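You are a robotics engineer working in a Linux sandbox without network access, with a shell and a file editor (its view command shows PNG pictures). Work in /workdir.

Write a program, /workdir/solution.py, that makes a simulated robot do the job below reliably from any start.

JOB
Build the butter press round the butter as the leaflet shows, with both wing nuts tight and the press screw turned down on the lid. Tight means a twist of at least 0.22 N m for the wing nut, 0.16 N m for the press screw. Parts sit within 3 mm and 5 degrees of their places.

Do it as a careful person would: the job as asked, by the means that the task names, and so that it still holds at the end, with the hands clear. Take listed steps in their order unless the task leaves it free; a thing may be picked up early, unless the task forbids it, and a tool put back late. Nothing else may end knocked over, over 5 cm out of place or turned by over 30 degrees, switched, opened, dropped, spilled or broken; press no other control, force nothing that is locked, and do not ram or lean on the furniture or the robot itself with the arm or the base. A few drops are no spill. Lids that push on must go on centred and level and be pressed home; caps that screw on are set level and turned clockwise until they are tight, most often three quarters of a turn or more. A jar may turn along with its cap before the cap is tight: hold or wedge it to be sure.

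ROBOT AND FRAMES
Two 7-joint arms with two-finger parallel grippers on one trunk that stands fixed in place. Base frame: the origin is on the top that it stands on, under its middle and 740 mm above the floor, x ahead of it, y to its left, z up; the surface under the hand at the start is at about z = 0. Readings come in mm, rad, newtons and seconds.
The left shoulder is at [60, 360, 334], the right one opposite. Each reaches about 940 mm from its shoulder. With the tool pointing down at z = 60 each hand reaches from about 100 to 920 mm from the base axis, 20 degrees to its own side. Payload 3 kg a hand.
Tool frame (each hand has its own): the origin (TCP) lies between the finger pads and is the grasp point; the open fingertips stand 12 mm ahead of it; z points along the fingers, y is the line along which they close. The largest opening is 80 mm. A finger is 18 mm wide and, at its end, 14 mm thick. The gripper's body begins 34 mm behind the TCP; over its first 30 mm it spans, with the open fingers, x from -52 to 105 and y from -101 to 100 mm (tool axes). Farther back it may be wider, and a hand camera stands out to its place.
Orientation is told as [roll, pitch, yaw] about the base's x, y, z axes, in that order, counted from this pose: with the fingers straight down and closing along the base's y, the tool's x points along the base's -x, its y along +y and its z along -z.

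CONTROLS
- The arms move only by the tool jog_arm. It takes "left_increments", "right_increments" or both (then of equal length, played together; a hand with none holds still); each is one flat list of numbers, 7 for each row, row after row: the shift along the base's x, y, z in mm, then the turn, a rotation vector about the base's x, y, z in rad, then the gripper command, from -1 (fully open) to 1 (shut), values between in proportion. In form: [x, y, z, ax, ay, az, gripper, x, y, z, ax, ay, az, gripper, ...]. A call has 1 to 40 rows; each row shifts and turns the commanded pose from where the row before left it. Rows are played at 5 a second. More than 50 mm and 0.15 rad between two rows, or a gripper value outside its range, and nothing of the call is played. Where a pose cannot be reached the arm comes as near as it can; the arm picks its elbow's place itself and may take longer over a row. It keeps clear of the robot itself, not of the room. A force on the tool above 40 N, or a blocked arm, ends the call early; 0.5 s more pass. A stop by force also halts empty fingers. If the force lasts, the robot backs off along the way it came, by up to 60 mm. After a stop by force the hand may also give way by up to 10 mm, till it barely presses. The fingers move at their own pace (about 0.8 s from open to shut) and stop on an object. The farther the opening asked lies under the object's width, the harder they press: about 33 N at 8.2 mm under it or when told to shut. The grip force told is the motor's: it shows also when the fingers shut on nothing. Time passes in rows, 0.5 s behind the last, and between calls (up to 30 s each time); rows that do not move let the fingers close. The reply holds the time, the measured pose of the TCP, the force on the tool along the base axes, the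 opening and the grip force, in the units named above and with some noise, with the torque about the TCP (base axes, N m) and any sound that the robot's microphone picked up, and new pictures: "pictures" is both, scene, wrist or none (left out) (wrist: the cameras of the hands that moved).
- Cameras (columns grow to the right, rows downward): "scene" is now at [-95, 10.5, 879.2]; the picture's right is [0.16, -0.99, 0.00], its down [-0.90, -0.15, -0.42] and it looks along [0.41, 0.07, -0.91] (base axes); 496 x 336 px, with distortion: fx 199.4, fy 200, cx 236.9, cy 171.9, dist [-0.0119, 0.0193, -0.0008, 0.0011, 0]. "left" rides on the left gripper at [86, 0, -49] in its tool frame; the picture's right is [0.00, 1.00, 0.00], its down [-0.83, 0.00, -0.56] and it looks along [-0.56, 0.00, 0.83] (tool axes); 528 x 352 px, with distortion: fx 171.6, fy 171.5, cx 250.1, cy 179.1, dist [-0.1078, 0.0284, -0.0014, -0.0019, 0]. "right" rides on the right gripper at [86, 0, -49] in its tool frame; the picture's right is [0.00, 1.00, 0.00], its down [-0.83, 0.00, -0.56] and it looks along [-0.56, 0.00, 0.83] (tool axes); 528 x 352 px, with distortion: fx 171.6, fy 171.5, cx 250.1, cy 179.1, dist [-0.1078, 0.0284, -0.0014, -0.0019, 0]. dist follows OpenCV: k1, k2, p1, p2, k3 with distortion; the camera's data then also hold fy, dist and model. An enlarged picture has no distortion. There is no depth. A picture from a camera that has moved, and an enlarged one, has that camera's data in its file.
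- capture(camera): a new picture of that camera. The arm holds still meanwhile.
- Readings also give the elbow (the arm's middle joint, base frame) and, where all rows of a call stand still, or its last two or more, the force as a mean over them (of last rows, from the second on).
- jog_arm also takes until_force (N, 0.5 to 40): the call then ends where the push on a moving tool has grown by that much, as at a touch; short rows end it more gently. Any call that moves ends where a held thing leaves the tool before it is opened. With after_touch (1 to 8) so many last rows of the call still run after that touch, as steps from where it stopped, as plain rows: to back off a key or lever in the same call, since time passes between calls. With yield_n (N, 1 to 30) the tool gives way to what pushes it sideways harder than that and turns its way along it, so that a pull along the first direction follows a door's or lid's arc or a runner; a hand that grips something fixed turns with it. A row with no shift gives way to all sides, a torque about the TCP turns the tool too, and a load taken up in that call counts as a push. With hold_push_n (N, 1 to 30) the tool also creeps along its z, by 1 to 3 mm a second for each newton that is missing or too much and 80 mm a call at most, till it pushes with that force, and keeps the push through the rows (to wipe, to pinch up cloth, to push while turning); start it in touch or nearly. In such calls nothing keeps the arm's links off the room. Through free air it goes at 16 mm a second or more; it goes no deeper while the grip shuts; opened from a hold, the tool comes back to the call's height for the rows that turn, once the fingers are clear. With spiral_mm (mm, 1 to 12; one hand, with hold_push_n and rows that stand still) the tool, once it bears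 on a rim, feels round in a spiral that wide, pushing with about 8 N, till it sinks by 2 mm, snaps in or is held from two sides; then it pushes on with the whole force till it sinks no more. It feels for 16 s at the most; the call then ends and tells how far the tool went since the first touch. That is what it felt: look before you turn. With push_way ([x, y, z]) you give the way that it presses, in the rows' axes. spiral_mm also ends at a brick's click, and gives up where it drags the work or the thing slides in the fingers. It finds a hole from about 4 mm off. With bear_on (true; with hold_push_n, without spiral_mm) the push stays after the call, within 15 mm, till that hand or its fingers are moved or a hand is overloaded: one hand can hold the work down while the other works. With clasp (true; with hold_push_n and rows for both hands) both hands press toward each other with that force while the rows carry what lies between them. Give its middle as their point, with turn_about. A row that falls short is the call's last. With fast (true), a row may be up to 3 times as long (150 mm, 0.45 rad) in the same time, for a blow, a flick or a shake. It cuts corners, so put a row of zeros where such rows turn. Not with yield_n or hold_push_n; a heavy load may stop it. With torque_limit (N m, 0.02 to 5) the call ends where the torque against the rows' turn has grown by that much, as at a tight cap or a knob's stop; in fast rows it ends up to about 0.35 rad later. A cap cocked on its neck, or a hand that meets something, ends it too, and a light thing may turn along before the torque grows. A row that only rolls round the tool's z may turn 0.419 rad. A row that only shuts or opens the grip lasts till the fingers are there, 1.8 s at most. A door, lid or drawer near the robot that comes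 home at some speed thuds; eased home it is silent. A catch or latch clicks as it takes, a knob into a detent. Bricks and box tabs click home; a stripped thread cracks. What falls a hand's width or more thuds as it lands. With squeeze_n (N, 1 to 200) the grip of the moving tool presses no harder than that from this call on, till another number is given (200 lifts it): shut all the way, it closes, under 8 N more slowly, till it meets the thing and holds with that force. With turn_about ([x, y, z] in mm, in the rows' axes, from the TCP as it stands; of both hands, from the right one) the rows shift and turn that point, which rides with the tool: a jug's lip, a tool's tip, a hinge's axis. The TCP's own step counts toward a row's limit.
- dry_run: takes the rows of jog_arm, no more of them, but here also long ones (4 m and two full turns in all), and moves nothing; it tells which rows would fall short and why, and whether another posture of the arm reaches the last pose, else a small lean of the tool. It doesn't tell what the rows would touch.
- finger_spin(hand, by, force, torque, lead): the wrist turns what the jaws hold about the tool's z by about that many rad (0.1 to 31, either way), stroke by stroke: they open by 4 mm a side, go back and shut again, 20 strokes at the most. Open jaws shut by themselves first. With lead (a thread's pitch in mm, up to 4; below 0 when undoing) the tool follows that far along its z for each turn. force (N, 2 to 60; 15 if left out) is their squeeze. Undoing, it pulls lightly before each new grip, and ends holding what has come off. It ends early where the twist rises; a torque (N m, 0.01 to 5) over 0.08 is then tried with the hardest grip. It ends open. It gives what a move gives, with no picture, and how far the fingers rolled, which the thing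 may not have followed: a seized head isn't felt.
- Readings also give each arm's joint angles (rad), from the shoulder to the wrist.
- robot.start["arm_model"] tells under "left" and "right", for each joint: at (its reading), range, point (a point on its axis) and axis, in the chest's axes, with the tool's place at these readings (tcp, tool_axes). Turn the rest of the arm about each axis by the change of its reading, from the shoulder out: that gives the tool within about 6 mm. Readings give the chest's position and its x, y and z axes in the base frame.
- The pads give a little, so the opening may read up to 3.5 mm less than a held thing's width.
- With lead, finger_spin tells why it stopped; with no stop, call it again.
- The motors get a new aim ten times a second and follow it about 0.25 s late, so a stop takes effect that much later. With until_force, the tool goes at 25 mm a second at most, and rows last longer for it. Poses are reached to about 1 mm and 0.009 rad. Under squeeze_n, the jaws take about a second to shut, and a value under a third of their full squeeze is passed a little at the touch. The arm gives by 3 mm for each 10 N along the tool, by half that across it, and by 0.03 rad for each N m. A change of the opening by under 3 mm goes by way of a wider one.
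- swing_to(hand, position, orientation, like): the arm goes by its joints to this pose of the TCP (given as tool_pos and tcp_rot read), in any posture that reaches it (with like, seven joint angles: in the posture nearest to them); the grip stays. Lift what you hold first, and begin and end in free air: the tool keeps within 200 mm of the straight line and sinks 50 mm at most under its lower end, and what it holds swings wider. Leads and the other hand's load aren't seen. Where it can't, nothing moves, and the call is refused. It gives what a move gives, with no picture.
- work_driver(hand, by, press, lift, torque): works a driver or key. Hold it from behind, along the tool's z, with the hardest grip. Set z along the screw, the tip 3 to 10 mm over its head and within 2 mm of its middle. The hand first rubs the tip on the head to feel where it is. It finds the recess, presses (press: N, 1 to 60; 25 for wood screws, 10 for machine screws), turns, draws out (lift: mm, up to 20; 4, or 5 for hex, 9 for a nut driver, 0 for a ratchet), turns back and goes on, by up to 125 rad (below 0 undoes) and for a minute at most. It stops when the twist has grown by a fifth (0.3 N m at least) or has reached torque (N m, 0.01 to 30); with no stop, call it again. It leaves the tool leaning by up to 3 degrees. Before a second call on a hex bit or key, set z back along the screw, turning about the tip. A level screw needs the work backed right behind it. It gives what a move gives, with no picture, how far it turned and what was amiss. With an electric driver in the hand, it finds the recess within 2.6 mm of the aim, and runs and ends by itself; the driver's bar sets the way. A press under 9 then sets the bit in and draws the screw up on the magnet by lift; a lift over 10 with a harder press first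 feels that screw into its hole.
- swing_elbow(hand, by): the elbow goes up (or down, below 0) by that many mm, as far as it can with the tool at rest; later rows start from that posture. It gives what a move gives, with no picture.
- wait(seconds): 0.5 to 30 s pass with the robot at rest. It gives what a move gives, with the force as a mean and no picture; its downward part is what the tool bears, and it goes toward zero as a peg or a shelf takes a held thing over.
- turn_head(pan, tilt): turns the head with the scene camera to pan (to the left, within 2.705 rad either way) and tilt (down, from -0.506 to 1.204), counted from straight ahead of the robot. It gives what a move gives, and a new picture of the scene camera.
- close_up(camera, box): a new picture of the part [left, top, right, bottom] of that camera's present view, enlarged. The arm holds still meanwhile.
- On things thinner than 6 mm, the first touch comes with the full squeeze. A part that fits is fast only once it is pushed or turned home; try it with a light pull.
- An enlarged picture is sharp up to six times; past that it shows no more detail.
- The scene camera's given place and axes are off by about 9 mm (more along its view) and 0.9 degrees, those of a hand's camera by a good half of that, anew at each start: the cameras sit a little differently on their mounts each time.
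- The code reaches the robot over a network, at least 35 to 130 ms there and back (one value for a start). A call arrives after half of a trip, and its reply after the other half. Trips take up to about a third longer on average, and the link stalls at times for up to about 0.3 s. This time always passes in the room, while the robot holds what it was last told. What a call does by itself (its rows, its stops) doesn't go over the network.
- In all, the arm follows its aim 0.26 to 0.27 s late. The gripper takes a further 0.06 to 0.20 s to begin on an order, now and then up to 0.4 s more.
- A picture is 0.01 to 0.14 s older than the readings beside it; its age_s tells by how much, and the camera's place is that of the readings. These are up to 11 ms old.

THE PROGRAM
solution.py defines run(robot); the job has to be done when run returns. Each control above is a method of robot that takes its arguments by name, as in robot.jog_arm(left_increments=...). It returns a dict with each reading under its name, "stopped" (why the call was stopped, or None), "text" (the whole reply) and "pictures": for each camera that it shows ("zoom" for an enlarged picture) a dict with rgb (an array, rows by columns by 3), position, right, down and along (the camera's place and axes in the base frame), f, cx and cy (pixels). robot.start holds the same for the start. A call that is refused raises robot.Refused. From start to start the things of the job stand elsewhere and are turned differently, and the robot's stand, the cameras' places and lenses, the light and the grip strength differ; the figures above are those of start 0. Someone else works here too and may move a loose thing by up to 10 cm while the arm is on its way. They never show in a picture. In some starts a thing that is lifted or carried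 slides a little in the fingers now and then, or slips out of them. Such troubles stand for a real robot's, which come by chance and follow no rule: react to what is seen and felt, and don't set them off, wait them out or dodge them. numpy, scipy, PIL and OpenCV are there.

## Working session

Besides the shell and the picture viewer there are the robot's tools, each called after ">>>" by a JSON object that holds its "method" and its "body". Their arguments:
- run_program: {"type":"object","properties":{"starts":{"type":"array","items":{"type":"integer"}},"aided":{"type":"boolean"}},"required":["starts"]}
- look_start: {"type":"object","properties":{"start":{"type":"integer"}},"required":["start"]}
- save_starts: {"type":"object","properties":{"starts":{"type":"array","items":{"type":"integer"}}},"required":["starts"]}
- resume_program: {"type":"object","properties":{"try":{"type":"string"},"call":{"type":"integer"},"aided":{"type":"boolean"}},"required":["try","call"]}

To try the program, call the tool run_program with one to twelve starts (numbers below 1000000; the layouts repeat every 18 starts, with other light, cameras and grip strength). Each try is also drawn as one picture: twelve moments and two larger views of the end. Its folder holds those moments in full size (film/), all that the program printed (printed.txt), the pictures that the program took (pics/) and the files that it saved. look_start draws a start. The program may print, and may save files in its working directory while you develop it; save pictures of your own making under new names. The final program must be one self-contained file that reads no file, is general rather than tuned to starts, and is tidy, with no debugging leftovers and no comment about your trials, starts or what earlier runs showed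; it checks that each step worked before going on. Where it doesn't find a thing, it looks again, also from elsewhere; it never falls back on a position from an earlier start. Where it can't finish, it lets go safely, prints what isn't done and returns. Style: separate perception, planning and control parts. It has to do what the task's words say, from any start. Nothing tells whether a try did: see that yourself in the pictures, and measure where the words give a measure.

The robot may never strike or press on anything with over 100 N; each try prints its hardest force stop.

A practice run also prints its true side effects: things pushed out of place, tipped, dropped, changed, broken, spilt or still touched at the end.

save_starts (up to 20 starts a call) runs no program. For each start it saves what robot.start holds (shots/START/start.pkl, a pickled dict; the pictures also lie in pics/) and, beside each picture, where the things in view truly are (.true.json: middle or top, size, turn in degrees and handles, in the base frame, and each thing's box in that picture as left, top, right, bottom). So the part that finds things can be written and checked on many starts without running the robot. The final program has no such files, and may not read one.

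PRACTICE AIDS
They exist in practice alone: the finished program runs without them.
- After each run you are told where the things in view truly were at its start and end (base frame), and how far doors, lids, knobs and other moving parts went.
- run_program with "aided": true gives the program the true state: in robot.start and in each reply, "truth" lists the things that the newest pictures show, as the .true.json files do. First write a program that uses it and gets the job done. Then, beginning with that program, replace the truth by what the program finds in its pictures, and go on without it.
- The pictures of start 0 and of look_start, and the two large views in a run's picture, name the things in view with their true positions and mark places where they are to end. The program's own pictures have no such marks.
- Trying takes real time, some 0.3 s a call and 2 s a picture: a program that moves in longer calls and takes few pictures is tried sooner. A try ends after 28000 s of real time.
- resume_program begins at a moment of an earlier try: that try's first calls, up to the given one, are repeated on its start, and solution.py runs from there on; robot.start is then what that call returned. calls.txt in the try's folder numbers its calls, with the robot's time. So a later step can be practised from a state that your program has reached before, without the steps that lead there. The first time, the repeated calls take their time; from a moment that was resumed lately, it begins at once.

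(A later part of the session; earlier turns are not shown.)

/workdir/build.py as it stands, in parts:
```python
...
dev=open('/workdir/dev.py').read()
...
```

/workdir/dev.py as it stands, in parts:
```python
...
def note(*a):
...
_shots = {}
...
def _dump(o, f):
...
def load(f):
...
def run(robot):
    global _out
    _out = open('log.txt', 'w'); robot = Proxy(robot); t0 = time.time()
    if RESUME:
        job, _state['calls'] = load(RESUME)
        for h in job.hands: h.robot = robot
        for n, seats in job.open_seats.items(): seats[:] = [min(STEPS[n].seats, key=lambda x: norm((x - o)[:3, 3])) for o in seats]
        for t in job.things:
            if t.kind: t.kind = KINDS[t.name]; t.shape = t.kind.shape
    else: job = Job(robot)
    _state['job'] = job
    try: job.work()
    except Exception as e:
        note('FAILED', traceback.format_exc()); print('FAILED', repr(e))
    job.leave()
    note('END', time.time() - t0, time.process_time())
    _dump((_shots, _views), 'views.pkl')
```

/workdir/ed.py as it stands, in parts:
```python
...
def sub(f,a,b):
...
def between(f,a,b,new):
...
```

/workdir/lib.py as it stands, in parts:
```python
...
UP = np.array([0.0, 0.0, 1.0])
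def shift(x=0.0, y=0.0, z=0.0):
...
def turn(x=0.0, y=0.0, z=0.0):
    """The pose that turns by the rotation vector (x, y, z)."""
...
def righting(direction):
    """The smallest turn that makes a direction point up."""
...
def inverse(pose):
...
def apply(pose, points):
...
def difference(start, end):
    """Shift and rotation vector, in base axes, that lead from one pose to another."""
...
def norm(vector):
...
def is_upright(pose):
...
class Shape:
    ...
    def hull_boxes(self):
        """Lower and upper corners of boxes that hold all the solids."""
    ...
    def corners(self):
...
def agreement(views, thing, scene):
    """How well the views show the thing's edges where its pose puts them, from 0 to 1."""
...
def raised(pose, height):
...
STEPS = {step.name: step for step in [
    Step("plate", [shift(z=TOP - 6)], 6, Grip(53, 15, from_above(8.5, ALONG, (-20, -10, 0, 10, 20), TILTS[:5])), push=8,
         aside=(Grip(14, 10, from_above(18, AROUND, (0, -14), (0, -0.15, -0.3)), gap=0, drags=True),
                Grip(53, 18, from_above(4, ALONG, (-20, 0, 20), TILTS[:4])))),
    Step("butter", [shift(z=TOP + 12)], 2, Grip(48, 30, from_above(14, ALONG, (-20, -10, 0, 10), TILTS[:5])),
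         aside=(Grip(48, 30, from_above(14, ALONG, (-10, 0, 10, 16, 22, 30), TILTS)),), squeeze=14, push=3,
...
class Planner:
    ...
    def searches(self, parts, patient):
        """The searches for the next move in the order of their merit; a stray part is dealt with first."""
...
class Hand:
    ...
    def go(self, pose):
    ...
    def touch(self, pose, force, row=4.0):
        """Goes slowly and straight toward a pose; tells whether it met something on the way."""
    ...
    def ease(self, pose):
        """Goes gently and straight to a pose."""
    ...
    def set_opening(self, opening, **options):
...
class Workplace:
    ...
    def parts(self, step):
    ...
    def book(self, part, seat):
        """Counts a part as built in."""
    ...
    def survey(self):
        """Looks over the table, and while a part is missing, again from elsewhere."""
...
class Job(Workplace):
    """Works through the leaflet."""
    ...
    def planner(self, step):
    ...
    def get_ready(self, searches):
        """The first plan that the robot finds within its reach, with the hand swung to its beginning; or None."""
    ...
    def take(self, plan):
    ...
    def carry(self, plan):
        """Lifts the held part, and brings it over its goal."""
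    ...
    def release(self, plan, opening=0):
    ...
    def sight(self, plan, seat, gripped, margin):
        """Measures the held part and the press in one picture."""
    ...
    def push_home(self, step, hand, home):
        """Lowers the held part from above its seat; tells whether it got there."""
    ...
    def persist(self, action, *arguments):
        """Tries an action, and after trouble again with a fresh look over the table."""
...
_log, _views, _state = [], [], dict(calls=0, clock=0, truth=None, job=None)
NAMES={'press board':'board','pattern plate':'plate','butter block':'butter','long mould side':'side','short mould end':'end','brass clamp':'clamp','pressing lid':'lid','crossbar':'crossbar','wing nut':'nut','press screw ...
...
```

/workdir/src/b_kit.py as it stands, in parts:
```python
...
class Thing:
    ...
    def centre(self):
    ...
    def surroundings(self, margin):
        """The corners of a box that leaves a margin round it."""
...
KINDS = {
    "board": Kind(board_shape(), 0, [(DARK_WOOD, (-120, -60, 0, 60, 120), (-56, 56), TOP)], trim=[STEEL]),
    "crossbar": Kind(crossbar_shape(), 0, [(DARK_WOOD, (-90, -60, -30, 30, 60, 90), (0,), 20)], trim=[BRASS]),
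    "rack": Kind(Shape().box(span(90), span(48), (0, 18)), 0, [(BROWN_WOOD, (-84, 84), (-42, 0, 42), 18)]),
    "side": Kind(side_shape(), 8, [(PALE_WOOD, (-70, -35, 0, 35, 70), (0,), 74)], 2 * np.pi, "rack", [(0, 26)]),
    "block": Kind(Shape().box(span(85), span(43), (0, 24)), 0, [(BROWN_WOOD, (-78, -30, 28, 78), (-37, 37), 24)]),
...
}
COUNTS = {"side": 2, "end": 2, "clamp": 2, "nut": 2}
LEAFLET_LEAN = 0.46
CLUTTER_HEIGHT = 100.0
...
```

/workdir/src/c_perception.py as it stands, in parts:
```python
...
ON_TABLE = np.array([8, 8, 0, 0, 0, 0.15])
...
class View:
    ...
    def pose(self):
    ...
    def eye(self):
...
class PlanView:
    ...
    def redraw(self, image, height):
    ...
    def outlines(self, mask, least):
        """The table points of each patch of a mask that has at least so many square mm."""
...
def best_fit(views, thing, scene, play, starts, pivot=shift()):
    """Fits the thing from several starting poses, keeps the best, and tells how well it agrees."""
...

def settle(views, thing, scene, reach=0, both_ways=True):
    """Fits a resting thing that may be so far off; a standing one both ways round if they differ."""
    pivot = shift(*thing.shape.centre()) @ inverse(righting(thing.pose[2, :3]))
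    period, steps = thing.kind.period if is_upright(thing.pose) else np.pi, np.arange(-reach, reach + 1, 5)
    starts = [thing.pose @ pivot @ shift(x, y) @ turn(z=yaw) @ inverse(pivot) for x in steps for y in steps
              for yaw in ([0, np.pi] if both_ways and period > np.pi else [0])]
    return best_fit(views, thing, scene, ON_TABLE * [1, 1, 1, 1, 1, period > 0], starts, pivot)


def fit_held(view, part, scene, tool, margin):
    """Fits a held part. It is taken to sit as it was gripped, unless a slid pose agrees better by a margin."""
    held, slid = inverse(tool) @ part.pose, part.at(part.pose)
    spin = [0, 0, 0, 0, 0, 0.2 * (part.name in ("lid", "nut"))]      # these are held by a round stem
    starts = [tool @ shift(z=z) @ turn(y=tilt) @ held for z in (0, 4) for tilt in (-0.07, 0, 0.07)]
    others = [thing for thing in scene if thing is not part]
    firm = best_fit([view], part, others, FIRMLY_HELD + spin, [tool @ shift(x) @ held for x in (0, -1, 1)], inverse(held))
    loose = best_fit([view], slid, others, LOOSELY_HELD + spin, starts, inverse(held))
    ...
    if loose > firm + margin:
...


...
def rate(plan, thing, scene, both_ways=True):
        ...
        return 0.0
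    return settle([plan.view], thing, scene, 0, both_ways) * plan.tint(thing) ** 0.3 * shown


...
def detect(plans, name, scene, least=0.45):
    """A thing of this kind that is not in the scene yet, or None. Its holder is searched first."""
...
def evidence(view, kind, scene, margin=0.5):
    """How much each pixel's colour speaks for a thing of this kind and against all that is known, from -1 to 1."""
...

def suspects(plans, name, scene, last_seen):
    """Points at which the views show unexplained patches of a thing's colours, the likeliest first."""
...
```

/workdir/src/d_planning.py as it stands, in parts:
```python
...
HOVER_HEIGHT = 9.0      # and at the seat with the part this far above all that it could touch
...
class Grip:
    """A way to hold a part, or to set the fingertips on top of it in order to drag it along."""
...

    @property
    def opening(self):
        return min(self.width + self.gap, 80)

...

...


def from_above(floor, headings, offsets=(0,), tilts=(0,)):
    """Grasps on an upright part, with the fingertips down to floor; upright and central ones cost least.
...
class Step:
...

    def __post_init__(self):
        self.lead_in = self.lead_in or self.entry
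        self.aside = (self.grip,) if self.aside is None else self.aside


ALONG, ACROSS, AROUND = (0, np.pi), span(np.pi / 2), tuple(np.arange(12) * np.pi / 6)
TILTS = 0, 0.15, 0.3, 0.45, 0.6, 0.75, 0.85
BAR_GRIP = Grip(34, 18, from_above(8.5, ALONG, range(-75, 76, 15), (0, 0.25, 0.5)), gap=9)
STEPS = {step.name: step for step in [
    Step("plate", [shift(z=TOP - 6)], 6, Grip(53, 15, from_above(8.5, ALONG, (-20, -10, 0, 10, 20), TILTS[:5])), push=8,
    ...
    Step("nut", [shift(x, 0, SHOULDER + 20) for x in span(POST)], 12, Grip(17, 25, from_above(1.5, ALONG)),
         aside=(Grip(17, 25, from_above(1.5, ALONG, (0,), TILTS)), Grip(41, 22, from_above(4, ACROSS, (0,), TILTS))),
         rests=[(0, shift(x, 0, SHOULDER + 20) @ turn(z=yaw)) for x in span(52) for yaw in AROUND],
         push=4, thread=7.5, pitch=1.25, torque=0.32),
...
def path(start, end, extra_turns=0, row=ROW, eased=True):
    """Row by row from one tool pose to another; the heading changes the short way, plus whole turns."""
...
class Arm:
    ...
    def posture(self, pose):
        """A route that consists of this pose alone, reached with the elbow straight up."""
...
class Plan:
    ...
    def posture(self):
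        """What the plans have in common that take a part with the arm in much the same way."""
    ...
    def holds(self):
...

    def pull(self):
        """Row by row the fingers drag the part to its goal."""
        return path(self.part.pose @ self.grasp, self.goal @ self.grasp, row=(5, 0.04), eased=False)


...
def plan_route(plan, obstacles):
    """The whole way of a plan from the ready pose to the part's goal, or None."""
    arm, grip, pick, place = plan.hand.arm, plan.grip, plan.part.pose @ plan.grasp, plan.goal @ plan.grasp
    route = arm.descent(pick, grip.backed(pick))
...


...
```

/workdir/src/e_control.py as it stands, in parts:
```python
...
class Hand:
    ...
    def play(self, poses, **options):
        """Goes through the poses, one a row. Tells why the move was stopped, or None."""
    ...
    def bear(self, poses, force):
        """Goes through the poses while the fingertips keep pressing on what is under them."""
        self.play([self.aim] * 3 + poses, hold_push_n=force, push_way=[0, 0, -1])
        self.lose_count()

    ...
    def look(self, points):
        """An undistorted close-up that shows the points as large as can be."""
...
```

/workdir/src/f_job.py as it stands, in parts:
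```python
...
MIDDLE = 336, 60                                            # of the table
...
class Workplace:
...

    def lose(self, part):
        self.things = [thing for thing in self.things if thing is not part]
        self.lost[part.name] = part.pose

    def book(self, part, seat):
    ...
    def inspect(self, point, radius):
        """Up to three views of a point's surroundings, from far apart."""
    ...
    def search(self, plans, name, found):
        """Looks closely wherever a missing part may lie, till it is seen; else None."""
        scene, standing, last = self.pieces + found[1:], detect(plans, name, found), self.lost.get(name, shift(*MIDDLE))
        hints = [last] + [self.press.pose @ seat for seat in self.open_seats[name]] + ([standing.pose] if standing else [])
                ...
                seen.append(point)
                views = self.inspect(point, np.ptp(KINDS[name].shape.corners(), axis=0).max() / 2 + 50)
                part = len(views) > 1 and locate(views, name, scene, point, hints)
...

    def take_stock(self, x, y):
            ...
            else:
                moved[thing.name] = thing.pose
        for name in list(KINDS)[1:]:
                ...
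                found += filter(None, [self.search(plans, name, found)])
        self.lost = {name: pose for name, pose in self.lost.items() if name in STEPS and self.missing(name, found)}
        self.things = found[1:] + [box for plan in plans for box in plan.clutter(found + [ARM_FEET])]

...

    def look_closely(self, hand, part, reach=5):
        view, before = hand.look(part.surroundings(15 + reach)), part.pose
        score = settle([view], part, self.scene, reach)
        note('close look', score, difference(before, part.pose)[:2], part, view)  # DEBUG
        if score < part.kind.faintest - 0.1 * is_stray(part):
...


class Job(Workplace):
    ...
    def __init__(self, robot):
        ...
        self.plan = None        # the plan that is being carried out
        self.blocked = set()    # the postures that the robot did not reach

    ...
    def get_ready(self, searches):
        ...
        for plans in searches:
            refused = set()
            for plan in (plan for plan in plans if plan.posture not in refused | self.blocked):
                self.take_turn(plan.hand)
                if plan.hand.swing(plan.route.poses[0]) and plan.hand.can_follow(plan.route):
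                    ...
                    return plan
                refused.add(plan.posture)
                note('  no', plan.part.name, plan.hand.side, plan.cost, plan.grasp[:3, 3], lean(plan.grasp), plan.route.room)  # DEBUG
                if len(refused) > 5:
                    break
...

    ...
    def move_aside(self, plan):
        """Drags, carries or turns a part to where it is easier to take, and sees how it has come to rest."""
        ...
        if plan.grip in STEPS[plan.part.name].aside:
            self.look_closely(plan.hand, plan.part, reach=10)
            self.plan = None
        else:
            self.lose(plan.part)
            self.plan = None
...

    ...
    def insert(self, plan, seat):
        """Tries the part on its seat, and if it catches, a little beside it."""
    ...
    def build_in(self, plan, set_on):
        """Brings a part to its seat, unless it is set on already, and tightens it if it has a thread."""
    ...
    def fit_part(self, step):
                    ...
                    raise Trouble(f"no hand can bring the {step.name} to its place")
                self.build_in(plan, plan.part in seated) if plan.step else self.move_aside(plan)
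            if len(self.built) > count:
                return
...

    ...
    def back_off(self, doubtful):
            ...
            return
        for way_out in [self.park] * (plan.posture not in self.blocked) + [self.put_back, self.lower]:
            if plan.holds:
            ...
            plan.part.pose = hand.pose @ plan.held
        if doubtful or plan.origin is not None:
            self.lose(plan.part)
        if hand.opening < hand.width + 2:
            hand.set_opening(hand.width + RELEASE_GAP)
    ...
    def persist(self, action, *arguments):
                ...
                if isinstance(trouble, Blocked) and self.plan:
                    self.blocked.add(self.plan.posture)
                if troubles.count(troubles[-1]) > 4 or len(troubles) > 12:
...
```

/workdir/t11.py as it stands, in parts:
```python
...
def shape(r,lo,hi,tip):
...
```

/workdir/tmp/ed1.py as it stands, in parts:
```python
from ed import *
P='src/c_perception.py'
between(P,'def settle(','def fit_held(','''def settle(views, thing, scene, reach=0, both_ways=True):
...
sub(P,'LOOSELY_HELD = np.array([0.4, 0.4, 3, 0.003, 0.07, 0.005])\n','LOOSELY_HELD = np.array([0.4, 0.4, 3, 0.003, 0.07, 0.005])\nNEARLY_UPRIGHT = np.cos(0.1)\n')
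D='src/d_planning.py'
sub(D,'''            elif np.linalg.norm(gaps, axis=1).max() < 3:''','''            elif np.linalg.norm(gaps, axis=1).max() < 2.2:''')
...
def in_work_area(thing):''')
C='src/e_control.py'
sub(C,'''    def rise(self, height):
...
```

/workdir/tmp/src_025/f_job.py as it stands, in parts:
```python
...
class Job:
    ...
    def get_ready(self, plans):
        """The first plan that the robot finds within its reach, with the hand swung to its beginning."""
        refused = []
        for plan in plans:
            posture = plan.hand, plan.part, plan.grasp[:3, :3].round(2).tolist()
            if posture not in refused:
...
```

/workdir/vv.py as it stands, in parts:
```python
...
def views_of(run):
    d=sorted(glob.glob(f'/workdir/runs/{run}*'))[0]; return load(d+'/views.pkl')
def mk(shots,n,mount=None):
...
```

```bash
cd /workdir && cat x10.py; cat build.py; cat src/a_geometry.py | sed -n 1,249p
```

```text
def _inspect(self, point, radius):
    hand = self.left if point[1] > 40 else self.right
    self.take_turn(hand)
    views, eyes = [], []
    cands = [camera_over(point, 430, 0, 0.596, hand.camera)] + [camera_over(point, 460, hand.sign * yaw, 0.03, hand.camera) for yaw in (1.2, -1.2, 0, 2.2, -2.2, 0.6, -0.6)]
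    for pose in cands:
        eye = (pose @ hand.camera)[:3, 3]
        if len(views) < 3 and all(norm(eye - e) > 200 for e in eyes) and hand.arm.leeway(pose, 0) > 0 and hand.arm.posture(pose).room > 0 and hand.swing(pose):
            hand.set_opening(80)
            views.append(hand.look([point + [a, b, c] for a in span(radius) for b in span(radius) for c in (-10, 30)])); eyes.append(eye)
    return views
def _work(self):
    rng = np.random.default_rng()
    self.persist(self.calibrate); self.survey()
    order = ['plate', 'side', 'side', 'end', 'end', 'clamp', 'clamp', 'lid', 'nut', 'nut', 'screw', 'crossbar', 'butter']
    for name in order:
        step = STEPS[name]
        try:
            plan = self.get_ready(plan_fittings(step, self.parts(step), self.goals(step), self.hands, self.scene, FAIR))
            if not plan: note('noplan', name); continue
            hand = plan.hand
            self.pick(plan)
            way = path(hand.aim, plan.crossing[0]) + plan.crossing[1:]
            k = int(rng.uniform(0.15, 0.7) * len(way))
            rows = np.reshape(hand.increments(way[:k + 3])[f'{hand.side}_increments'], (-1, 7))[:40]
            rows[k:, 6] = 1 - min(plan.grip.width + 8, 80) / 40
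            hand.read(hand.robot.jog_arm(**{f'{hand.side}_increments': rows.ravel().tolist()})); hand.lose_count()
            hand.opening = min(plan.grip.width + 8, 80); plan.held = None; at = hand.pose[:3, 3].copy()
            hand.robot.wait(seconds=2)
            self.things.remove(plan.part)
            v0 = self.overview(hand, float(np.clip(at[0], 280, 400)), float(np.clip(at[1], -300, 400)))
            known = [t.centre() for t in self.things if t.name in (name, name + '!')]
            c = [t for t in _state['truth'] if NAMES.get(t['name']) == name and all(norm(np.array(t['centre']) - x) > 12 for x in known)]
            if not c: note('lost', name, at); continue
            t = c[0]; p = np.array(t['centre'])
            self.things.append(Thing(name + '!', Shape().solid(*[span(s / 2) for s in t['size']]), shift(*p) @ turn(z=np.radians(t['yaw']))))
            views = _inspect(self, p + np.r_[rng.normal(0, 10, 2), 0], max(t['size']) / 2 + 45)
            note('DROP', name, at, plan.part.pose[:3, 3], t['centre'], t['size'], t['yaw'], t['tilt'], v0, *views)
        except Trouble as e:
            note('TROUBLE', name, str(e)); self.back_off()
Job.work = _work
import glob,sys,re
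def text(files): return ''.join(open(f).read() for f in files)
src=text(sorted(glob.glob('/workdir/src/[a-y]_*.py')))
dev=open('/workdir/dev.py').read()
open('/workdir/lib.py','w').write(src+dev+'\ndef note(*a): pass\n')
if len(sys.argv)>1:
    if sys.argv[1]=='final': out=''.join(l for l in src.splitlines(True) if not l.rstrip().endswith('# DEBUG'))
    else:
        out=src+dev
        if len(sys.argv)>2 and sys.argv[2]!='-': out=out.replace('RESUME = None','RESUME = %r'%('/workdir/runs/'+sys.argv[2]))
        out+=text(sys.argv[3:])
    open('/workdir/solution.py','w').write(out)
"""Builds the butter press round the butter, step by step as its leaflet shows.

Lengths are in mm, angles in rad, and poses are 4 x 4 matrices in the base frame.
The file has five parts: geometry, the kit, perception, planning and control,
and at the end the job itself.
"""
import contextlib
import copy
import functools
import heapq
import itertools
from dataclasses import dataclass, field, replace

import cv2
import numpy as np
from scipy.spatial.distance import cdist
from scipy.spatial.transform import Rotation
from scipy.stats import qmc

# ======================================================================================
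# Geometry
# ======================================================================================

UP = np.array([0.0, 0.0, 1.0])


def shift(x=0.0, y=0.0, z=0.0):
    pose = np.eye(4)
    pose[:3, 3] = x, y, z
    return pose


def turn(x=0.0, y=0.0, z=0.0):
    """The pose that turns by the rotation vector (x, y, z)."""
    pose = np.eye(4)
    pose[:3, :3] = cv2.Rodrigues(np.array([x, y, z], float))[0]
    return pose


def turn_about(point, angle):
    """The pose that turns about an upright axis through a point."""
    return shift(*point) @ turn(z=angle) @ shift(*-point)


def righting(direction):
    """The smallest turn that makes a direction point up."""
    return turn(*Rotation.align_vectors([UP], [direction])[0].as_rotvec())


def inverse(pose):
    result = np.eye(4)
    result[:3, :3] = pose[:3, :3].T
    result[:3, 3] = -pose[:3, :3].T @ pose[:3, 3]
    return result


def apply(pose, points):
    return np.asarray(points, float) @ pose[:3, :3].T + pose[:3, 3]


def rotation_vector(pose):
    rotation = pose[:3, :3]
    axis = (rotation - rotation.T)[[2, 0, 1], [1, 2, 0]]
    angle = np.arctan2(norm(axis), rotation.trace() - 1)
    return Rotation.from_matrix(rotation).as_rotvec() if angle > 3 else axis * angle / (norm(axis) + 1e-15)


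def difference(start, end):
    """Shift and rotation vector, in base axes, that lead from one pose to another."""
    return np.r_[end[:3, 3] - start[:3, 3], rotation_vector(end[:3, :3] @ start[:3, :3].T)]


def advance(pose, step):
    """The opposite of difference."""
    result = turn(*step[3:]) @ pose
    result[:3, 3] = pose[:3, 3] + step[:3]
    return result


def heading(pose):
    return float(np.arctan2(pose[1, 0], pose[0, 0]))


def wrap(angle):
    return (angle + np.pi) % (2 * np.pi) - np.pi


def unit(vectors):
    return vectors / (np.linalg.norm(vectors, axis=-1, keepdims=True) + 1e-12)


def cross(first, second):
    return first[..., [1, 2, 0]] * second[..., [2, 0, 1]] - first[..., [2, 0, 1]] * second[..., [1, 2, 0]]


def norm(vector):
    return float(np.dot(vector, vector)) ** 0.5


def lean(pose):
    """How far a pose's z is from upright."""
    return float(np.arccos(min(abs(pose[2, 2]), 1)))


def is_upright(pose):
    return bool(pose[2, 2] > 0.999)


def levelled(pose, height):
    return shift(*pose[:2, 3], height) @ turn(z=heading(pose))


DOWN = np.diag([-1.0, 1.0, -1.0, 1.0])       # the tool at roll, pitch and yaw of zero


class Shape:
    """A rigid thing: solid boxes and upright cylinders, and the edges a camera can follow."""

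    SPACING = 3.0

    def __init__(self):
        self.boxes, self.cylinders = [], []
        self.points, self.tangents = np.zeros((0, 3)), np.zeros((0, 3))

    def _add_edge(self, points, tangents):
        self.points = np.vstack([self.points, points])
        self.tangents = np.vstack([self.tangents, unit(tangents)])

    def line(self, start, end):
        start, span = np.array(start, float), np.subtract(end, start)
        count = int(np.clip(norm(span) / self.SPACING, 3, 24))
        steps = np.linspace(0, 1, count + 2)[1:-1, None]
        self._add_edge(start + steps * span, np.tile(span, (count, 1)))
        return self

    def chain(self, corners):
        for start, end in zip(corners, corners[1:]):
            self.line(start, end)
        return self

    def loop(self, corners):
        return self.chain(corners + corners[:1])

    def rectangle(self, x, y, z):
        return self.loop([(x[0], y[0], z), (x[1], y[0], z), (x[1], y[1], z), (x[0], y[1], z)])

    def circle(self, x, y, z, radius):
        angles = np.linspace(0, 2 * np.pi, int(np.clip(4 * radius, 18, 40)), endpoint=False)
        outward = np.c_[np.cos(angles), np.sin(angles), 0 * angles]
        self._add_edge([x, y, z] + radius * outward, np.cross(UP, outward))
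        return self

    def solid(self, x, y, z):
        self.boxes.append(np.sort(np.array([x, y, z], float), axis=1).T)
        return self

    def box(self, x, y, z, chamfer=0.0):
        """A solid box with its edges; the lower ones may be chamfered."""
        waist = z[0] + 1.5 * chamfer
        self.solid(x, y, (waist, z[1])).rectangle(x, y, z[1]).rectangle(x, y, waist)
        for corner in itertools.product(x, y):
            self.line((*corner, waist), (*corner, z[1]))
        if chamfer:
            foot = [(low + chamfer, high - chamfer) for low, high in (x, y)]
            self.solid(*foot, z).rectangle(*foot, z[0])
            for outer, inner in zip(itertools.product(x, y), itertools.product(*foot)):
                self.line((*outer, waist), (*inner, z[0]))
        return self

    def cylinder(self, x, y, radius, z, rims=()):
        self.cylinders.append((x, y, radius, *z))
        for height in rims:
            self.circle(x, y, height, radius)
        return self

    def joined(self, other, pose):
        """This shape together with another that stands upright in it."""
        whole = Shape()
        corners = (apply(pose, list(itertools.product(*box.T))) for box in other.boxes)
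        whole.boxes = self.boxes + [np.array([points.min(0), points.max(0)]) for points in corners]
        whole.cylinders = self.cylinders + [(*apply(pose, [x, y, 0])[:2], radius, low + pose[2, 3], high + pose[2, 3])
                                            for x, y, radius, low, high in other.cylinders]
        whole._add_edge(self.points, self.tangents)
        whole._add_edge(apply(pose, other.points), other.tangents @ pose[:3, :3].T)
        return whole

    def hull_boxes(self):
        """Lower and upper corners of boxes that hold all the solids."""
        rounds = [[(x - r, y - r, low), (x + r, y + r, high)] for x, y, r, low, high in self.cylinders]
        return np.array(self.boxes + rounds, float)

    def corners(self):
        boxes = self.hull_boxes()
        return np.array(list(itertools.product(*zip(boxes[:, 0].min(0), boxes[:, 1].max(0)))))

    def centre(self):
        return self.corners().mean(0)

    def holds(self, points):
        """Which of the points lie within a solid."""
        inside = [((points > low) & (points < high)).all(1) for low, high in self.boxes]
        inside += [(np.hypot(*(points[:, :2] - [x, y]).T) < radius) & (points[:, 2] > low) & (points[:, 2] < high)
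                   for x, y, radius, low, high in self.cylinders]
        return np.any(inside, axis=0)

    def skin(self, count):
        """Points spread evenly over the surface, and the outward directions there."""
        corners = self.corners()
        points = qmc.scale(qmc.Halton(3, seed=0).random(60 * count), corners[0] - 1, corners[-1] + 1)
        normals = np.transpose([1.0 * self.holds(points - step) - self.holds(points + step) for step in np.eye(3)])
        chosen = np.flatnonzero(normals.any(1))[:count]
        return points[chosen], normals[chosen]

    def edges_from(self, eye):
        """Points and tangents of all edges, with the cylinders' outlines as seen from eye."""
        points, tangents = [self.points], [self.tangents]
        for x, y, radius, low, high in self.cylinders:
            distance = np.hypot(eye[0] - x, eye[1] - y)
            if distance > radius:
                heights = np.linspace(low, high, int(np.clip((high - low) / 2.5, 4, 14)) + 2)[1:-1]
                toward = np.arctan2(eye[1] - y, eye[0] - x)
                for angle in toward + np.array([-1, 1]) * np.arccos(radius / distance):
                    foot = [x + radius * np.cos(angle), y + radius * np.sin(angle), 0]
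                    points.append(foot + heights[:, None] * UP)
                    tangents.append(np.tile(UP, (len(heights), 1)))
        return np.vstack(points), np.vstack(tangents)

    def blocks(self, eye, points, shrink=0.2):
        """Which of the straight ways from eye to the points pass through a solid."""
        way = points - eye
        way[np.abs(way) < 1e-9] = 1e-9
        blocked = np.zeros(len(points), bool)
        for low, high in self.boxes:
            a, b = (low + shrink - eye) / way, (high - shrink - eye) / way
            blocked |= np.minimum(a, b).max(1).clip(min=0) < np.maximum(a, b).min(1).clip(max=1)
        for x, y, radius, low, high in self.cylinders:
            offset = eye[:2] - [x, y]
            square = (way[:, :2] ** 2).sum(1)
            middle = -way[:, :2] @ offset / square
            half = middle ** 2 - (offset @ offset - (radius - shrink) ** 2) / square
            half = np.sqrt(half.clip(min=0))
            a, b = (low + shrink - eye[2]) / way[:, 2], (high - shrink - eye[2]) / way[:, 2]
            enter = np.maximum(middle - half, np.minimum(a, b)).clip(min=0)
            blocked |= enter < np.minimum(middle + half, np.maximum(a, b)).clip(max=1)
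        return blocked


def span(half):
    return (-half, half)
```

```bash
cd /workdir && cat > /tmp/e.py <<'E'
import sys; sys.path.insert(0,'/workdir')
from ed import *
# planning
sub('d_planning.py','''         aside=(Grip(17, 25, from_above(1.5, ALONG, (0,), TILTS)), Grip(41, 22, from_above(4, ACROSS, (0,), TILTS))),
''','''         aside=(Grip(17, 25, from_above(1.5, ASKEW, (0,), TILTS)), Grip(41, 22, from_above(4, ACROSS, (0,), TILTS))),
''')
sub('d_planning.py','''TILTS = 0,''','''ASKEW = tuple(yaw + off for off in (0, -0.45, 0.45) for yaw in ALONG)
TILTS = 0,''')
between('d_planning.py','''    @property
    def hover(self):''','''    @property
    def loads(self):''','''    def __post_init__(self):
        self.pick = self.part.pose @ self.grasp

    @property
    def hover(self):
        """How far over its goal the part is brought."""
        return HOVER_HEIGHT + (self.step.entry if self.step else 0)

''')
sub('d_planning.py','''    def pull(self):
        """Row by row the fingers drag the part to its goal."""
        return path(self.part.pose @ self.grasp,''','''    def is_like(self, other):
        """Whether both plans take a part with the arm in much the same posture."""
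        gap = difference(self.pick, other.pick)
        return self.hand is other.hand and norm(gap[:3]) < 25 and norm(gap[3:]) < 0.07

    def pull(self):
        """Row by row the fingers drag the part to its goal."""
        return path(self.pick,''')
sub('d_planning.py','''plan.hand.arm, plan.grip, plan.part.pose @ plan.grasp, plan.goal @ plan.grasp''','''plan.hand.arm, plan.grip, plan.pick, plan.goal @ plan.grasp''')
# control
sub('e_control.py','''        self.play([self.aim] * 3 + poses, hold_push_n=force, push_way=[0, 0, -1])
''','''        self.play([self.aim] * 3 + poses, hold_push_n=force, push_way=[0, 0, -1], until_force=3 * force)
''')
# perception
between('c_perception.py','def settle(','def fit_held(','''def settle(views, thing, scene, reach=0, spin=0.0, both_ways=True):
    """Fits a resting thing that may be so far off and so much turned; a standing one both ways round if they differ."""
    pivot = shift(*thing.shape.centre()) @ inverse(righting(thing.pose[2, :3]))
    period, steps = thing.kind.period if is_upright(thing.pose) else np.pi, np.arange(-reach, reach + 1, 5)
    count = int(spin * np.ptp(thing.shape.corners()) / 15)
    yaws = list(np.arange(-count, count + 1) * spin / max(count, 1)) + [np.pi] * (both_ways and period > np.pi)
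    starts = [thing.pose @ pivot @ shift(x, y) @ turn(z=yaw) @ inverse(pivot) for x in steps for y in steps for yaw in yaws]
    return best_fit(views, thing, scene, ON_TABLE * [1, 1, 1, 1, 1, period > 0], starts, pivot)


''')
sub('c_perception.py','settle([plan.view], thing, scene, 0, both_ways)','settle([plan.view], thing, scene, both_ways=both_ways)')
between('c_perception.py','def suspects(',None,'''def landing(start, end, scene):
    """The first point of a straight way at which a small part would rest on a thing of the kit; else the way's end."""
    way = np.linspace(start, end, 150)
    rests = np.any([thing.shape.holds(apply(inverse(thing.pose), way - 10 * UP)) for thing in scene if thing.kind], axis=0)
    return way[rests.argmax() if rests.any() else -1]


def suspects(plans, name, scene, likely):
    """Points at which the views show unexplained patches of a thing's colours; first those near a likely point."""
    kind, rated, points = replace(KINDS[name], trim=()), [], []
    sizes = np.ptp(kind.shape.hull_boxes(), axis=1)
    usual = (sizes * np.roll(sizes, 1, axis=1)).sum() / 2       # the mean area of its silhouette
    for plan in plans:
        for patch in plan.outlines(plan.redraw(evidence(plan.view, kind, scene, 3), 14) > 0.3, usual / 12):
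            point = landing(plan.view.eye, np.r_[patch.mean(0), 14], scene)
            area = len(patch) * (plan.CELL * (plan.view.eye - point)[2] / (plan.view.eye[2] - 14)) ** 2
            rated.append((abs(np.log(area / usual)) + min(norm((point - other)[:2]) for other in likely) / 130, point))
    for cost, point in sorted(rated, key=lambda pair: pair[0]):
        if cost < 4.5 and all(norm(point - other) > 45 for other in points):
            note('  suspect', cost, point)  # DEBUG
            points.append(point)
    return points
''')
# job
sub('f_job.py','''    def lose(self, part):
        self.things = [thing for thing in self.things if thing is not part]
        self.lost[part.name] = part.pose
''','''    def lose(self, part, *earlier_poses):
        self.things = [thing for thing in self.things if thing is not part]
        self.lost[part.name] = [part.pose, *earlier_poses]
''')
between('f_job.py','''        scene, standing, last = self.pieces''','''                views = self.inspect(''','''        scene, standing = self.pieces + found[1:], detect(plans, name, found)
        former = self.lost.get(name, [shift(*MIDDLE)])
        hints = former + [self.press.pose @ seat for seat in self.open_seats[name]] + ([standing.pose] if standing else [])
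        beneath = [landing(pose[:3, 3] + 20 * UP, np.r_[pose[:2, 3], 14], scene) for pose in former]
        seen = []
        for point in ([standing.centre()] if standing else []) + suspects(plans, name, scene, beneath)[:4] + beneath:
            if all(norm(point - other) > 35 for other in seen):
                seen.append(point)
''')
sub('f_job.py','moved[thing.name] = thing.pose','moved[thing.name] = [thing.pose]')
sub('f_job.py','{name: pose for name, pose in self.lost.items()','{name: poses for name, poses in self.lost.items()')
sub('f_job.py','''    def look_closely(self, hand, part, reach=5):
        view, before = hand.look(part.surroundings(15 + reach)), part.pose
        score = settle([view], part, self.scene, reach)
''','''    def look_closely(self, hand, part, spin=0.0):
        view, before = hand.look(part.surroundings(20)), part.pose
        score = settle([view], part, self.scene, 5, spin)
''')
sub('f_job.py','self.blocked = set()    # the postures that the robot did not reach','self.failed = []        # the plans that the arm could not follow, or that need not be tried twice')
sub('f_job.py','''            refused = set()
            for plan in (plan for plan in plans if plan.posture not in refused | self.blocked):
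''','''            refused = []
            for plan in (plan for plan in plans if not any(map(plan.is_like, refused + self.failed))):
''')
sub('f_job.py','refused.add(plan.posture)','refused.append(plan)')
sub('f_job.py','if len(refused) > 5:','if len(refused) > 6:')
sub('f_job.py','''            self.look_closely(plan.hand, plan.part, reach=10)
            self.plan = None
        else:
''','''            self.look_closely(plan.hand, plan.part, spin=0.4)
            self.plan = None
        else:
            self.failed.append(plan)
''')
sub('f_job.py','(plan.posture not in self.blocked)','(plan not in self.failed)')
sub('f_job.py','self.blocked.add(self.plan.posture)','self.failed.append(self.plan)')
sub('f_job.py','''        if doubtful or plan.origin is not None:
            self.lose(plan.part)
''','''        if plan.origin is not None:
            self.lose(plan.part, plan.origin)
        elif doubtful:
            self.lose(plan.part)
''')
sub('f_job.py','''                self.build_in(plan, plan.part in seated) if plan.step else self.move_aside(plan)
''','''                if plan.step:
                    self.build_in(plan, plan.part in seated)
                else:
                    self.move_aside(plan)
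''')
sub('b_kit.py','''COUNTS = {"side": 2, "end": 2, "clamp": 2, "nut": 2}
''','')
sub('/workdir/dev.py','''    _dump((_shots, _views), 'views.pkl')''','''    for s in _shots.values(): s['pic'] = dict(s['pic'], rgb=cv2.imencode('.jpg', s['pic']['rgb'][..., ::-1], [1, 96, cv2.IMWRITE_JPEG_SAMPLING_FACTOR, cv2.IMWRITE_JPEG_SAMPLING_FACTOR_444])[1])
    _dump((_shots, _views), 'views.pkl')''')
sub('/workdir/vv.py','''return load(d+'/views.pkl')''','''shots,views=load(d+'/views.pkl')
    for s in shots.values():
        if s['pic']['rgb'].ndim<3: s['pic']['rgb']=cv2.imdecode(s['pic']['rgb'],1)[...,::-1]
    return shots,views''')
E
python /tmp/e.py; python build.py; grep -n "COUNTS\|posture\b" src/*.py *.py | grep -v -E "^(lib|solution|xlib)" | head -20; ./py -c "
import cv2; print(cv2.__version__, cv2.IMWRITE_JPEG_SAMPLING_FACTOR_444)"; du -sh runs
```

```text
src/d_planning.py:255:    def posture(self, pose):
src/d_planning.py:332:            self.descents[key] = (self.through(self.posture(self.ready(pose)), self.way_down(pose, backed))
src/d_planning.py:403:        """Whether both plans take a part with the arm in much the same posture."""
src/e_control.py:113:                                        like=self.arm.posture(pose).joints.tolist())
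src/e_control.py:119:        if np.abs(self.joints - self.arm.posture(pose).joints).max() > .3: note('swing', self.side, difference(self.pose, pose), self.joints - self.arm.posture(pose).joints)  # DEBUG
src/e_control.py:136:        """Takes the empty hand to a pose high up, with the arm in its usual posture; tells whether it could."""
src/f_job.py:80:            if wanted and hand.arm.leeway(pose, pose) > 0 and hand.arm.posture(pose).room > 0 and hand.swing(pose):
reg.py:34:            if len(f)!=COUNTS.get(n,1): out.append(f'MISSING {n}')
t1.py:19:        for k in range(COUNTS.get(n,1)):
t16.py:9:arm=p.hand.arm; r=arm.posture(p.route.poses[0])
t3.py:21:        print(s,[n for n in KINDS if sum(t.name==n for t in th)!=COUNTS.get(n,1)],len(L),end='; ')
x10.py:9:        if len(views) < 3 and all(norm(eye - e) > 200 for e in eyes) and hand.arm.leeway(pose, 0) > 0 and hand.arm.posture(pose).room > 0 and hand.swing(pose):
4.12.0 1118481
2.5G	runs
```

```bash
cd /workdir && sed -i 's/COUNTS.get(n,1)/dict(side=2,end=2,clamp=2,nut=2).get(n,1)/' reg.py && cat > x11.py <<'E'

def _dump_mould(self, tag, hand):
    view = hand.look(self.press.surroundings(0))
    B = [t for t in _state['truth'] if NAMES.get(t['name']) == 'board']
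    rows = []
    for t in _state['truth']:
        p = apply(inverse(self.press.pose), t['centre'])
        if NAMES.get(t['name']) in ('side', 'end', 'clamp') and norm(p[:2]) < 100:
            rows.append(f"{NAMES[t['name']][0]}({p[0]:.0f} {p[1]:.1f} {p[2]:.0f} t{t['tilt']})")
    note('MOULD', tag, agreement([view], self.press, self.scene), ' '.join(sorted(rows)), view, self.press)
def _pat(self, hand, place):
    hand.set_opening(0)
    hand.go(raised(place, 17))
    hand.touch(raised(place, 3), 8, row=2)
    note('pat', difference(place, hand.pose), hand.force)
    hand.ease(raised(place, 25)); hand.set_opening(25); hand.go(raised(place, 62))
def _work(self):
    rng = np.random.default_rng()
    self.persist(self.calibrate); self.survey()
    for name in ['plate', 'side', 'side', 'end']: self.persist(self.fit_part, STEPS[name])
    step = STEPS['end']
    plan = self.get_ready(self.planner(step).searches(self.parts(step), False))
    hand, seat = plan.hand, inverse(self.press.pose) @ plan.goal
    self.take(plan); self.carry(plan); self.sight(plan, seat, plan.held, 0.11)
    first = True
    for deg in (4, -4, 7, -7, 10):
        home = self.press.pose @ seat @ shift(z=32) @ turn(x=np.radians(deg)) @ shift(z=-32) @ inverse(plan.held)
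        home = raised(home, 32 * abs(np.radians(deg)) * .5)
        hand.go(raised(home, plan.hover + 5))
        ok = self.push_home(step, hand, home)
        note('TILTED', deg, ok)
        self.release(plan)
        if first: self.book(plan.part, seat); first = False
        place = self.press.pose @ seat @ plan.grasp
        hand.go(raised(place, 62))
        _dump_mould(self, 'after', hand)
        _pat(self, hand, place)
        _dump_mould(self, 'patted', hand)
        if deg == 10: break
        hand.set_opening(29); hand.go(raised(place, 22)); hand.touch(place, 5); hand.set_opening(0)
        plan.held = inverse(plan.grasp); note('width', hand.width)
        hand.ease(raised(place, plan.hover))
    self.plan = None
    step = STEPS['clamp']
    for _ in range(3):
        plan = self.get_ready(self.planner(step).searches(self.parts(step), False))
        if plan.step: break
        self.move_aside(plan)
    hand, seat = plan.hand, inverse(self.press.pose) @ plan.goal
    self.take(plan); self.carry(plan); self.sight(plan, seat, plan.held, 0.11)
    for off in (2, -3, 4, -5):
        home = self.press.pose @ shift(0, off) @ seat @ inverse(plan.held)
        hand.go(raised(home, plan.hover))
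        ok = self.push_home(step, hand, home)
        note('OFFSET', off, ok)
        hand.ease(raised(home, plan.hover))
        _dump_mould(self, 'clamp', hand)
        try: self.sight(plan, seat, plan.held, 0.04)
        except Trouble as e: note('TROUBLE', str(e))
Job.work = _work
E
python build.py dev - x11.py
```

```text
(no output)
```

>>> {"method": "run_program", "body": {"starts": [1,19,9], "aided": true}}

```text
start 1: the program ran to its end; ended at 499 s after 308 calls; force stops 0; side effects: none; picture: runs/035_start1/film.png
truly, at the start (base frame, mm): press board middle [292.0, 46.0, 79.0], turned -82.0 degrees; pattern plate middle [327.0, 257.0, 9.0], turned -110.0 degrees; butter block middle [295.0, 459.0, 24.0], turned -84.0 degrees; long mould side middle [419.0, 395.0, 45.0], turned -95.0 degrees; short mould end middle [444.0, -122.0, 40.0], turned -80.0 degrees; brass clamp middle [280.0, -141.0, 18.0], turned -92.0 degrees; long mould side middle [471.0, 391.0, 45.0], turned -95.0 degrees; short mould end middle [454.0, -181.0, 40.0], turned -80.0 degrees; brass clamp middle [234.0, -178.0, 18.0], turned -98.0 degrees; pressing lid middle [346.0, -229.0, 17.0], turned -85.0 degrees; crossbar middle [496.0, 72.0, 11.0], turned -90.0 degrees; wing nut middle [148.0, -194.0, 11.0], turned -110.0 degrees; wing nut middle [366.0, -328.0, 11.0], turned -74.0 degrees; press screw middle [464.0, -239.0, 44.0], turned -80.0 degrees; leaflet middle [638.0, 70.0, 133.0], turned -90.0 degrees; grooved block middle [445.0, 393.0, 9.0], turned -95.0 degrees
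truly, at the end (base frame, mm): press board middle [282.0, 47.0, 79.0], turned -77.0 degrees; pattern plate middle [282.0, 46.0, 31.0], turned -77.0 degrees; butter block middle [295.0, 459.0, 24.0], turned -84.0 degrees; long mould side middle [245.0, 38.0, 55.0], turned -77.0 degrees; short mould end middle [264.0, 100.0, 66.0], turned -78.0 degrees; brass clamp middle [280.0, -141.0, 18.0], turned -92.0 degrees; long mould side middle [320.0, 55.0, 55.0], turned 103.0 degrees; short mould end middle [296.0, -9.0, 61.0], turned -77.0 degrees; brass clamp middle [388.0, -85.0, 18.0], turned -81.0 degrees; pressing lid middle [346.0, -229.0, 17.0], turned -85.0 degrees; crossbar middle [496.0, 72.0, 11.0], turned -90.0 degrees; wing nut middle [148.0, -194.0, 11.0], turned -110.0 degrees; wing nut middle [366.0, -328.0, 11.0], turned -74.0 degrees; press screw middle [464.0, -239.0, 44.0], turned -80.0 degrees

start 19: the program ran to its end; ended at 435 s after 259 calls; force stops 0; side effects: none; picture: runs/035_start19/film.png
truly, at the start (base frame, mm): press board middle [292.0, 46.0, 79.0], turned -82.0 degrees; pattern plate middle [327.0, 257.0, 9.0], turned -110.0 degrees; butter block middle [295.0, 459.0, 24.0], turned -84.0 degrees; long mould side middle [419.0, 395.0, 45.0], turned -95.0 degrees; short mould end middle [444.0, -122.0, 40.0], turned -80.0 degrees; brass clamp middle [280.0, -141.0, 18.0], turned -92.0 degrees; long mould side middle [471.0, 391.0, 45.0], turned -95.0 degrees; short mould end middle [454.0, -181.0, 40.0], turned -80.0 degrees; brass clamp middle [234.0, -178.0, 18.0], turned -98.0 degrees; pressing lid middle [346.0, -229.0, 17.0], turned -85.0 degrees; crossbar middle [496.0, 72.0, 11.0], turned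 -90.0 degrees; wing nut middle [148.0, -194.0, 11.0], turned -110.0 degrees; wing nut middle [366.0, -328.0, 11.0], turned -74.0 degrees; press screw middle [464.0, -239.0, 44.0], turned -80.0 degrees; leaflet middle [638.0, 70.0, 133.0], turned -90.0 degrees; grooved block middle [445.0, 393.0, 9.0], turned -95.0 degrees
truly, at the end (base frame, mm): press board middle [282.0, 39.0, 79.0], turned -87.0 degrees; pattern plate middle [283.0, 39.0, 31.0], turned -86.0 degrees; butter block middle [295.0, 459.0, 24.0], turned -84.0 degrees; long mould side middle [243.0, 38.0, 56.0], turned -87.0 degrees; short mould end middle [284.0, -18.0, 65.0], turned -86.0 degrees; brass clamp middle [280.0, -141.0, 18.0], turned -92.0 degrees; long mould side middle [322.0, 41.0, 55.0], turned 93.0 degrees; short mould end middle [280.0, 96.0, 62.0], turned -87.0 degrees; brass clamp middle [412.0, -84.0, 18.0], turned -82.0 degrees; pressing lid middle [346.0, -229.0, 17.0], turned -85.0 degrees; crossbar middle [496.0, 72.0, 11.0], turned -90.0 degrees; wing nut middle [148.0, -194.0, 11.0], turned -110.0 degrees; wing nut middle [366.0, -328.0, 11.0], turned -74.0 degrees; press screw middle [464.0, -239.0, 44.0], turned -80.0 degrees
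FAILED Trouble('the press is not where it was')

start 9: the program ran to its end; ended at 303 s after 171 calls; force stops 1, the hardest at 41 N; side effects: none; picture: runs/035_start9/film.png
truly, at the start (base frame, mm): press board middle [328.0, 64.0, 79.0], turned -84.0 degrees; pattern plate middle [269.0, 327.0, 9.0], turned -116.0 degrees; butter block middle [255.0, 477.0, 24.0], turned -112.0 degrees; long mould side middle [435.0, 385.0, 45.0], turned -61.0 degrees; short mould end middle [463.0, -197.0, 40.0], turned -78.0 degrees; brass clamp middle [180.0, -98.0, 18.0], turned -88.0 degrees; long mould side middle [481.0, 410.0, 45.0], turned -61.0 degrees; short mould end middle [476.0, -255.0, 40.0], turned -78.0 degrees; brass clamp middle [341.0, -195.0, 18.0], turned -83.0 degrees; pressing lid middle [353.0, -286.0, 17.0], turned -91.0 degrees; crossbar middle [477.0, -3.0, 11.0], turned -98.0 degrees; wing nut middle [217.0, -234.0, 11.0], turned -103.0 degrees; wing nut middle [276.0, -277.0, 11.0], turned -102.0 degrees; press screw middle [488.0, -312.0, 44.0], turned -78.0 degrees; grooved block middle [458.0, 398.0, 9.0], turned -61.0 degrees; leaflet middle [638.0, 70.0, 133.0], turned -90.0 degrees
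truly, at the end (base frame, mm): press board middle [337.0, 68.0, 79.0], turned -88.0 degrees; pattern plate middle [337.0, 67.0, 31.0], turned -88.0 degrees; butter block middle [255.0, 477.0, 24.0], turned -112.0 degrees; long mould side middle [380.0, 69.0, 57.0], turned 92.0 degrees; short mould end middle [336.0, 10.0, 63.0], turned -88.0 degrees; brass clamp middle [180.0, -98.0, 18.0], turned -88.0 degrees; long mould side middle [298.0, 66.0, 55.0], turned -88.0 degrees; short mould end middle [335.0, 121.0, 75.0], turned -86.0 degrees; brass clamp middle [341.0, -195.0, 18.0], turned -83.0 degrees; pressing lid middle [353.0, -286.0, 17.0], turned -91.0 degrees; crossbar middle [477.0, -3.0, 11.0], turned -98.0 degrees; wing nut middle [217.0, -234.0, 11.0], turned -103.0 degrees; wing nut middle [276.0, -277.0, 11.0], turned -102.0 degrees; press screw middle [488.0, -312.0, 44.0], turned -78.0 degrees
FAILED Blocked('the hand met something on its way')
```

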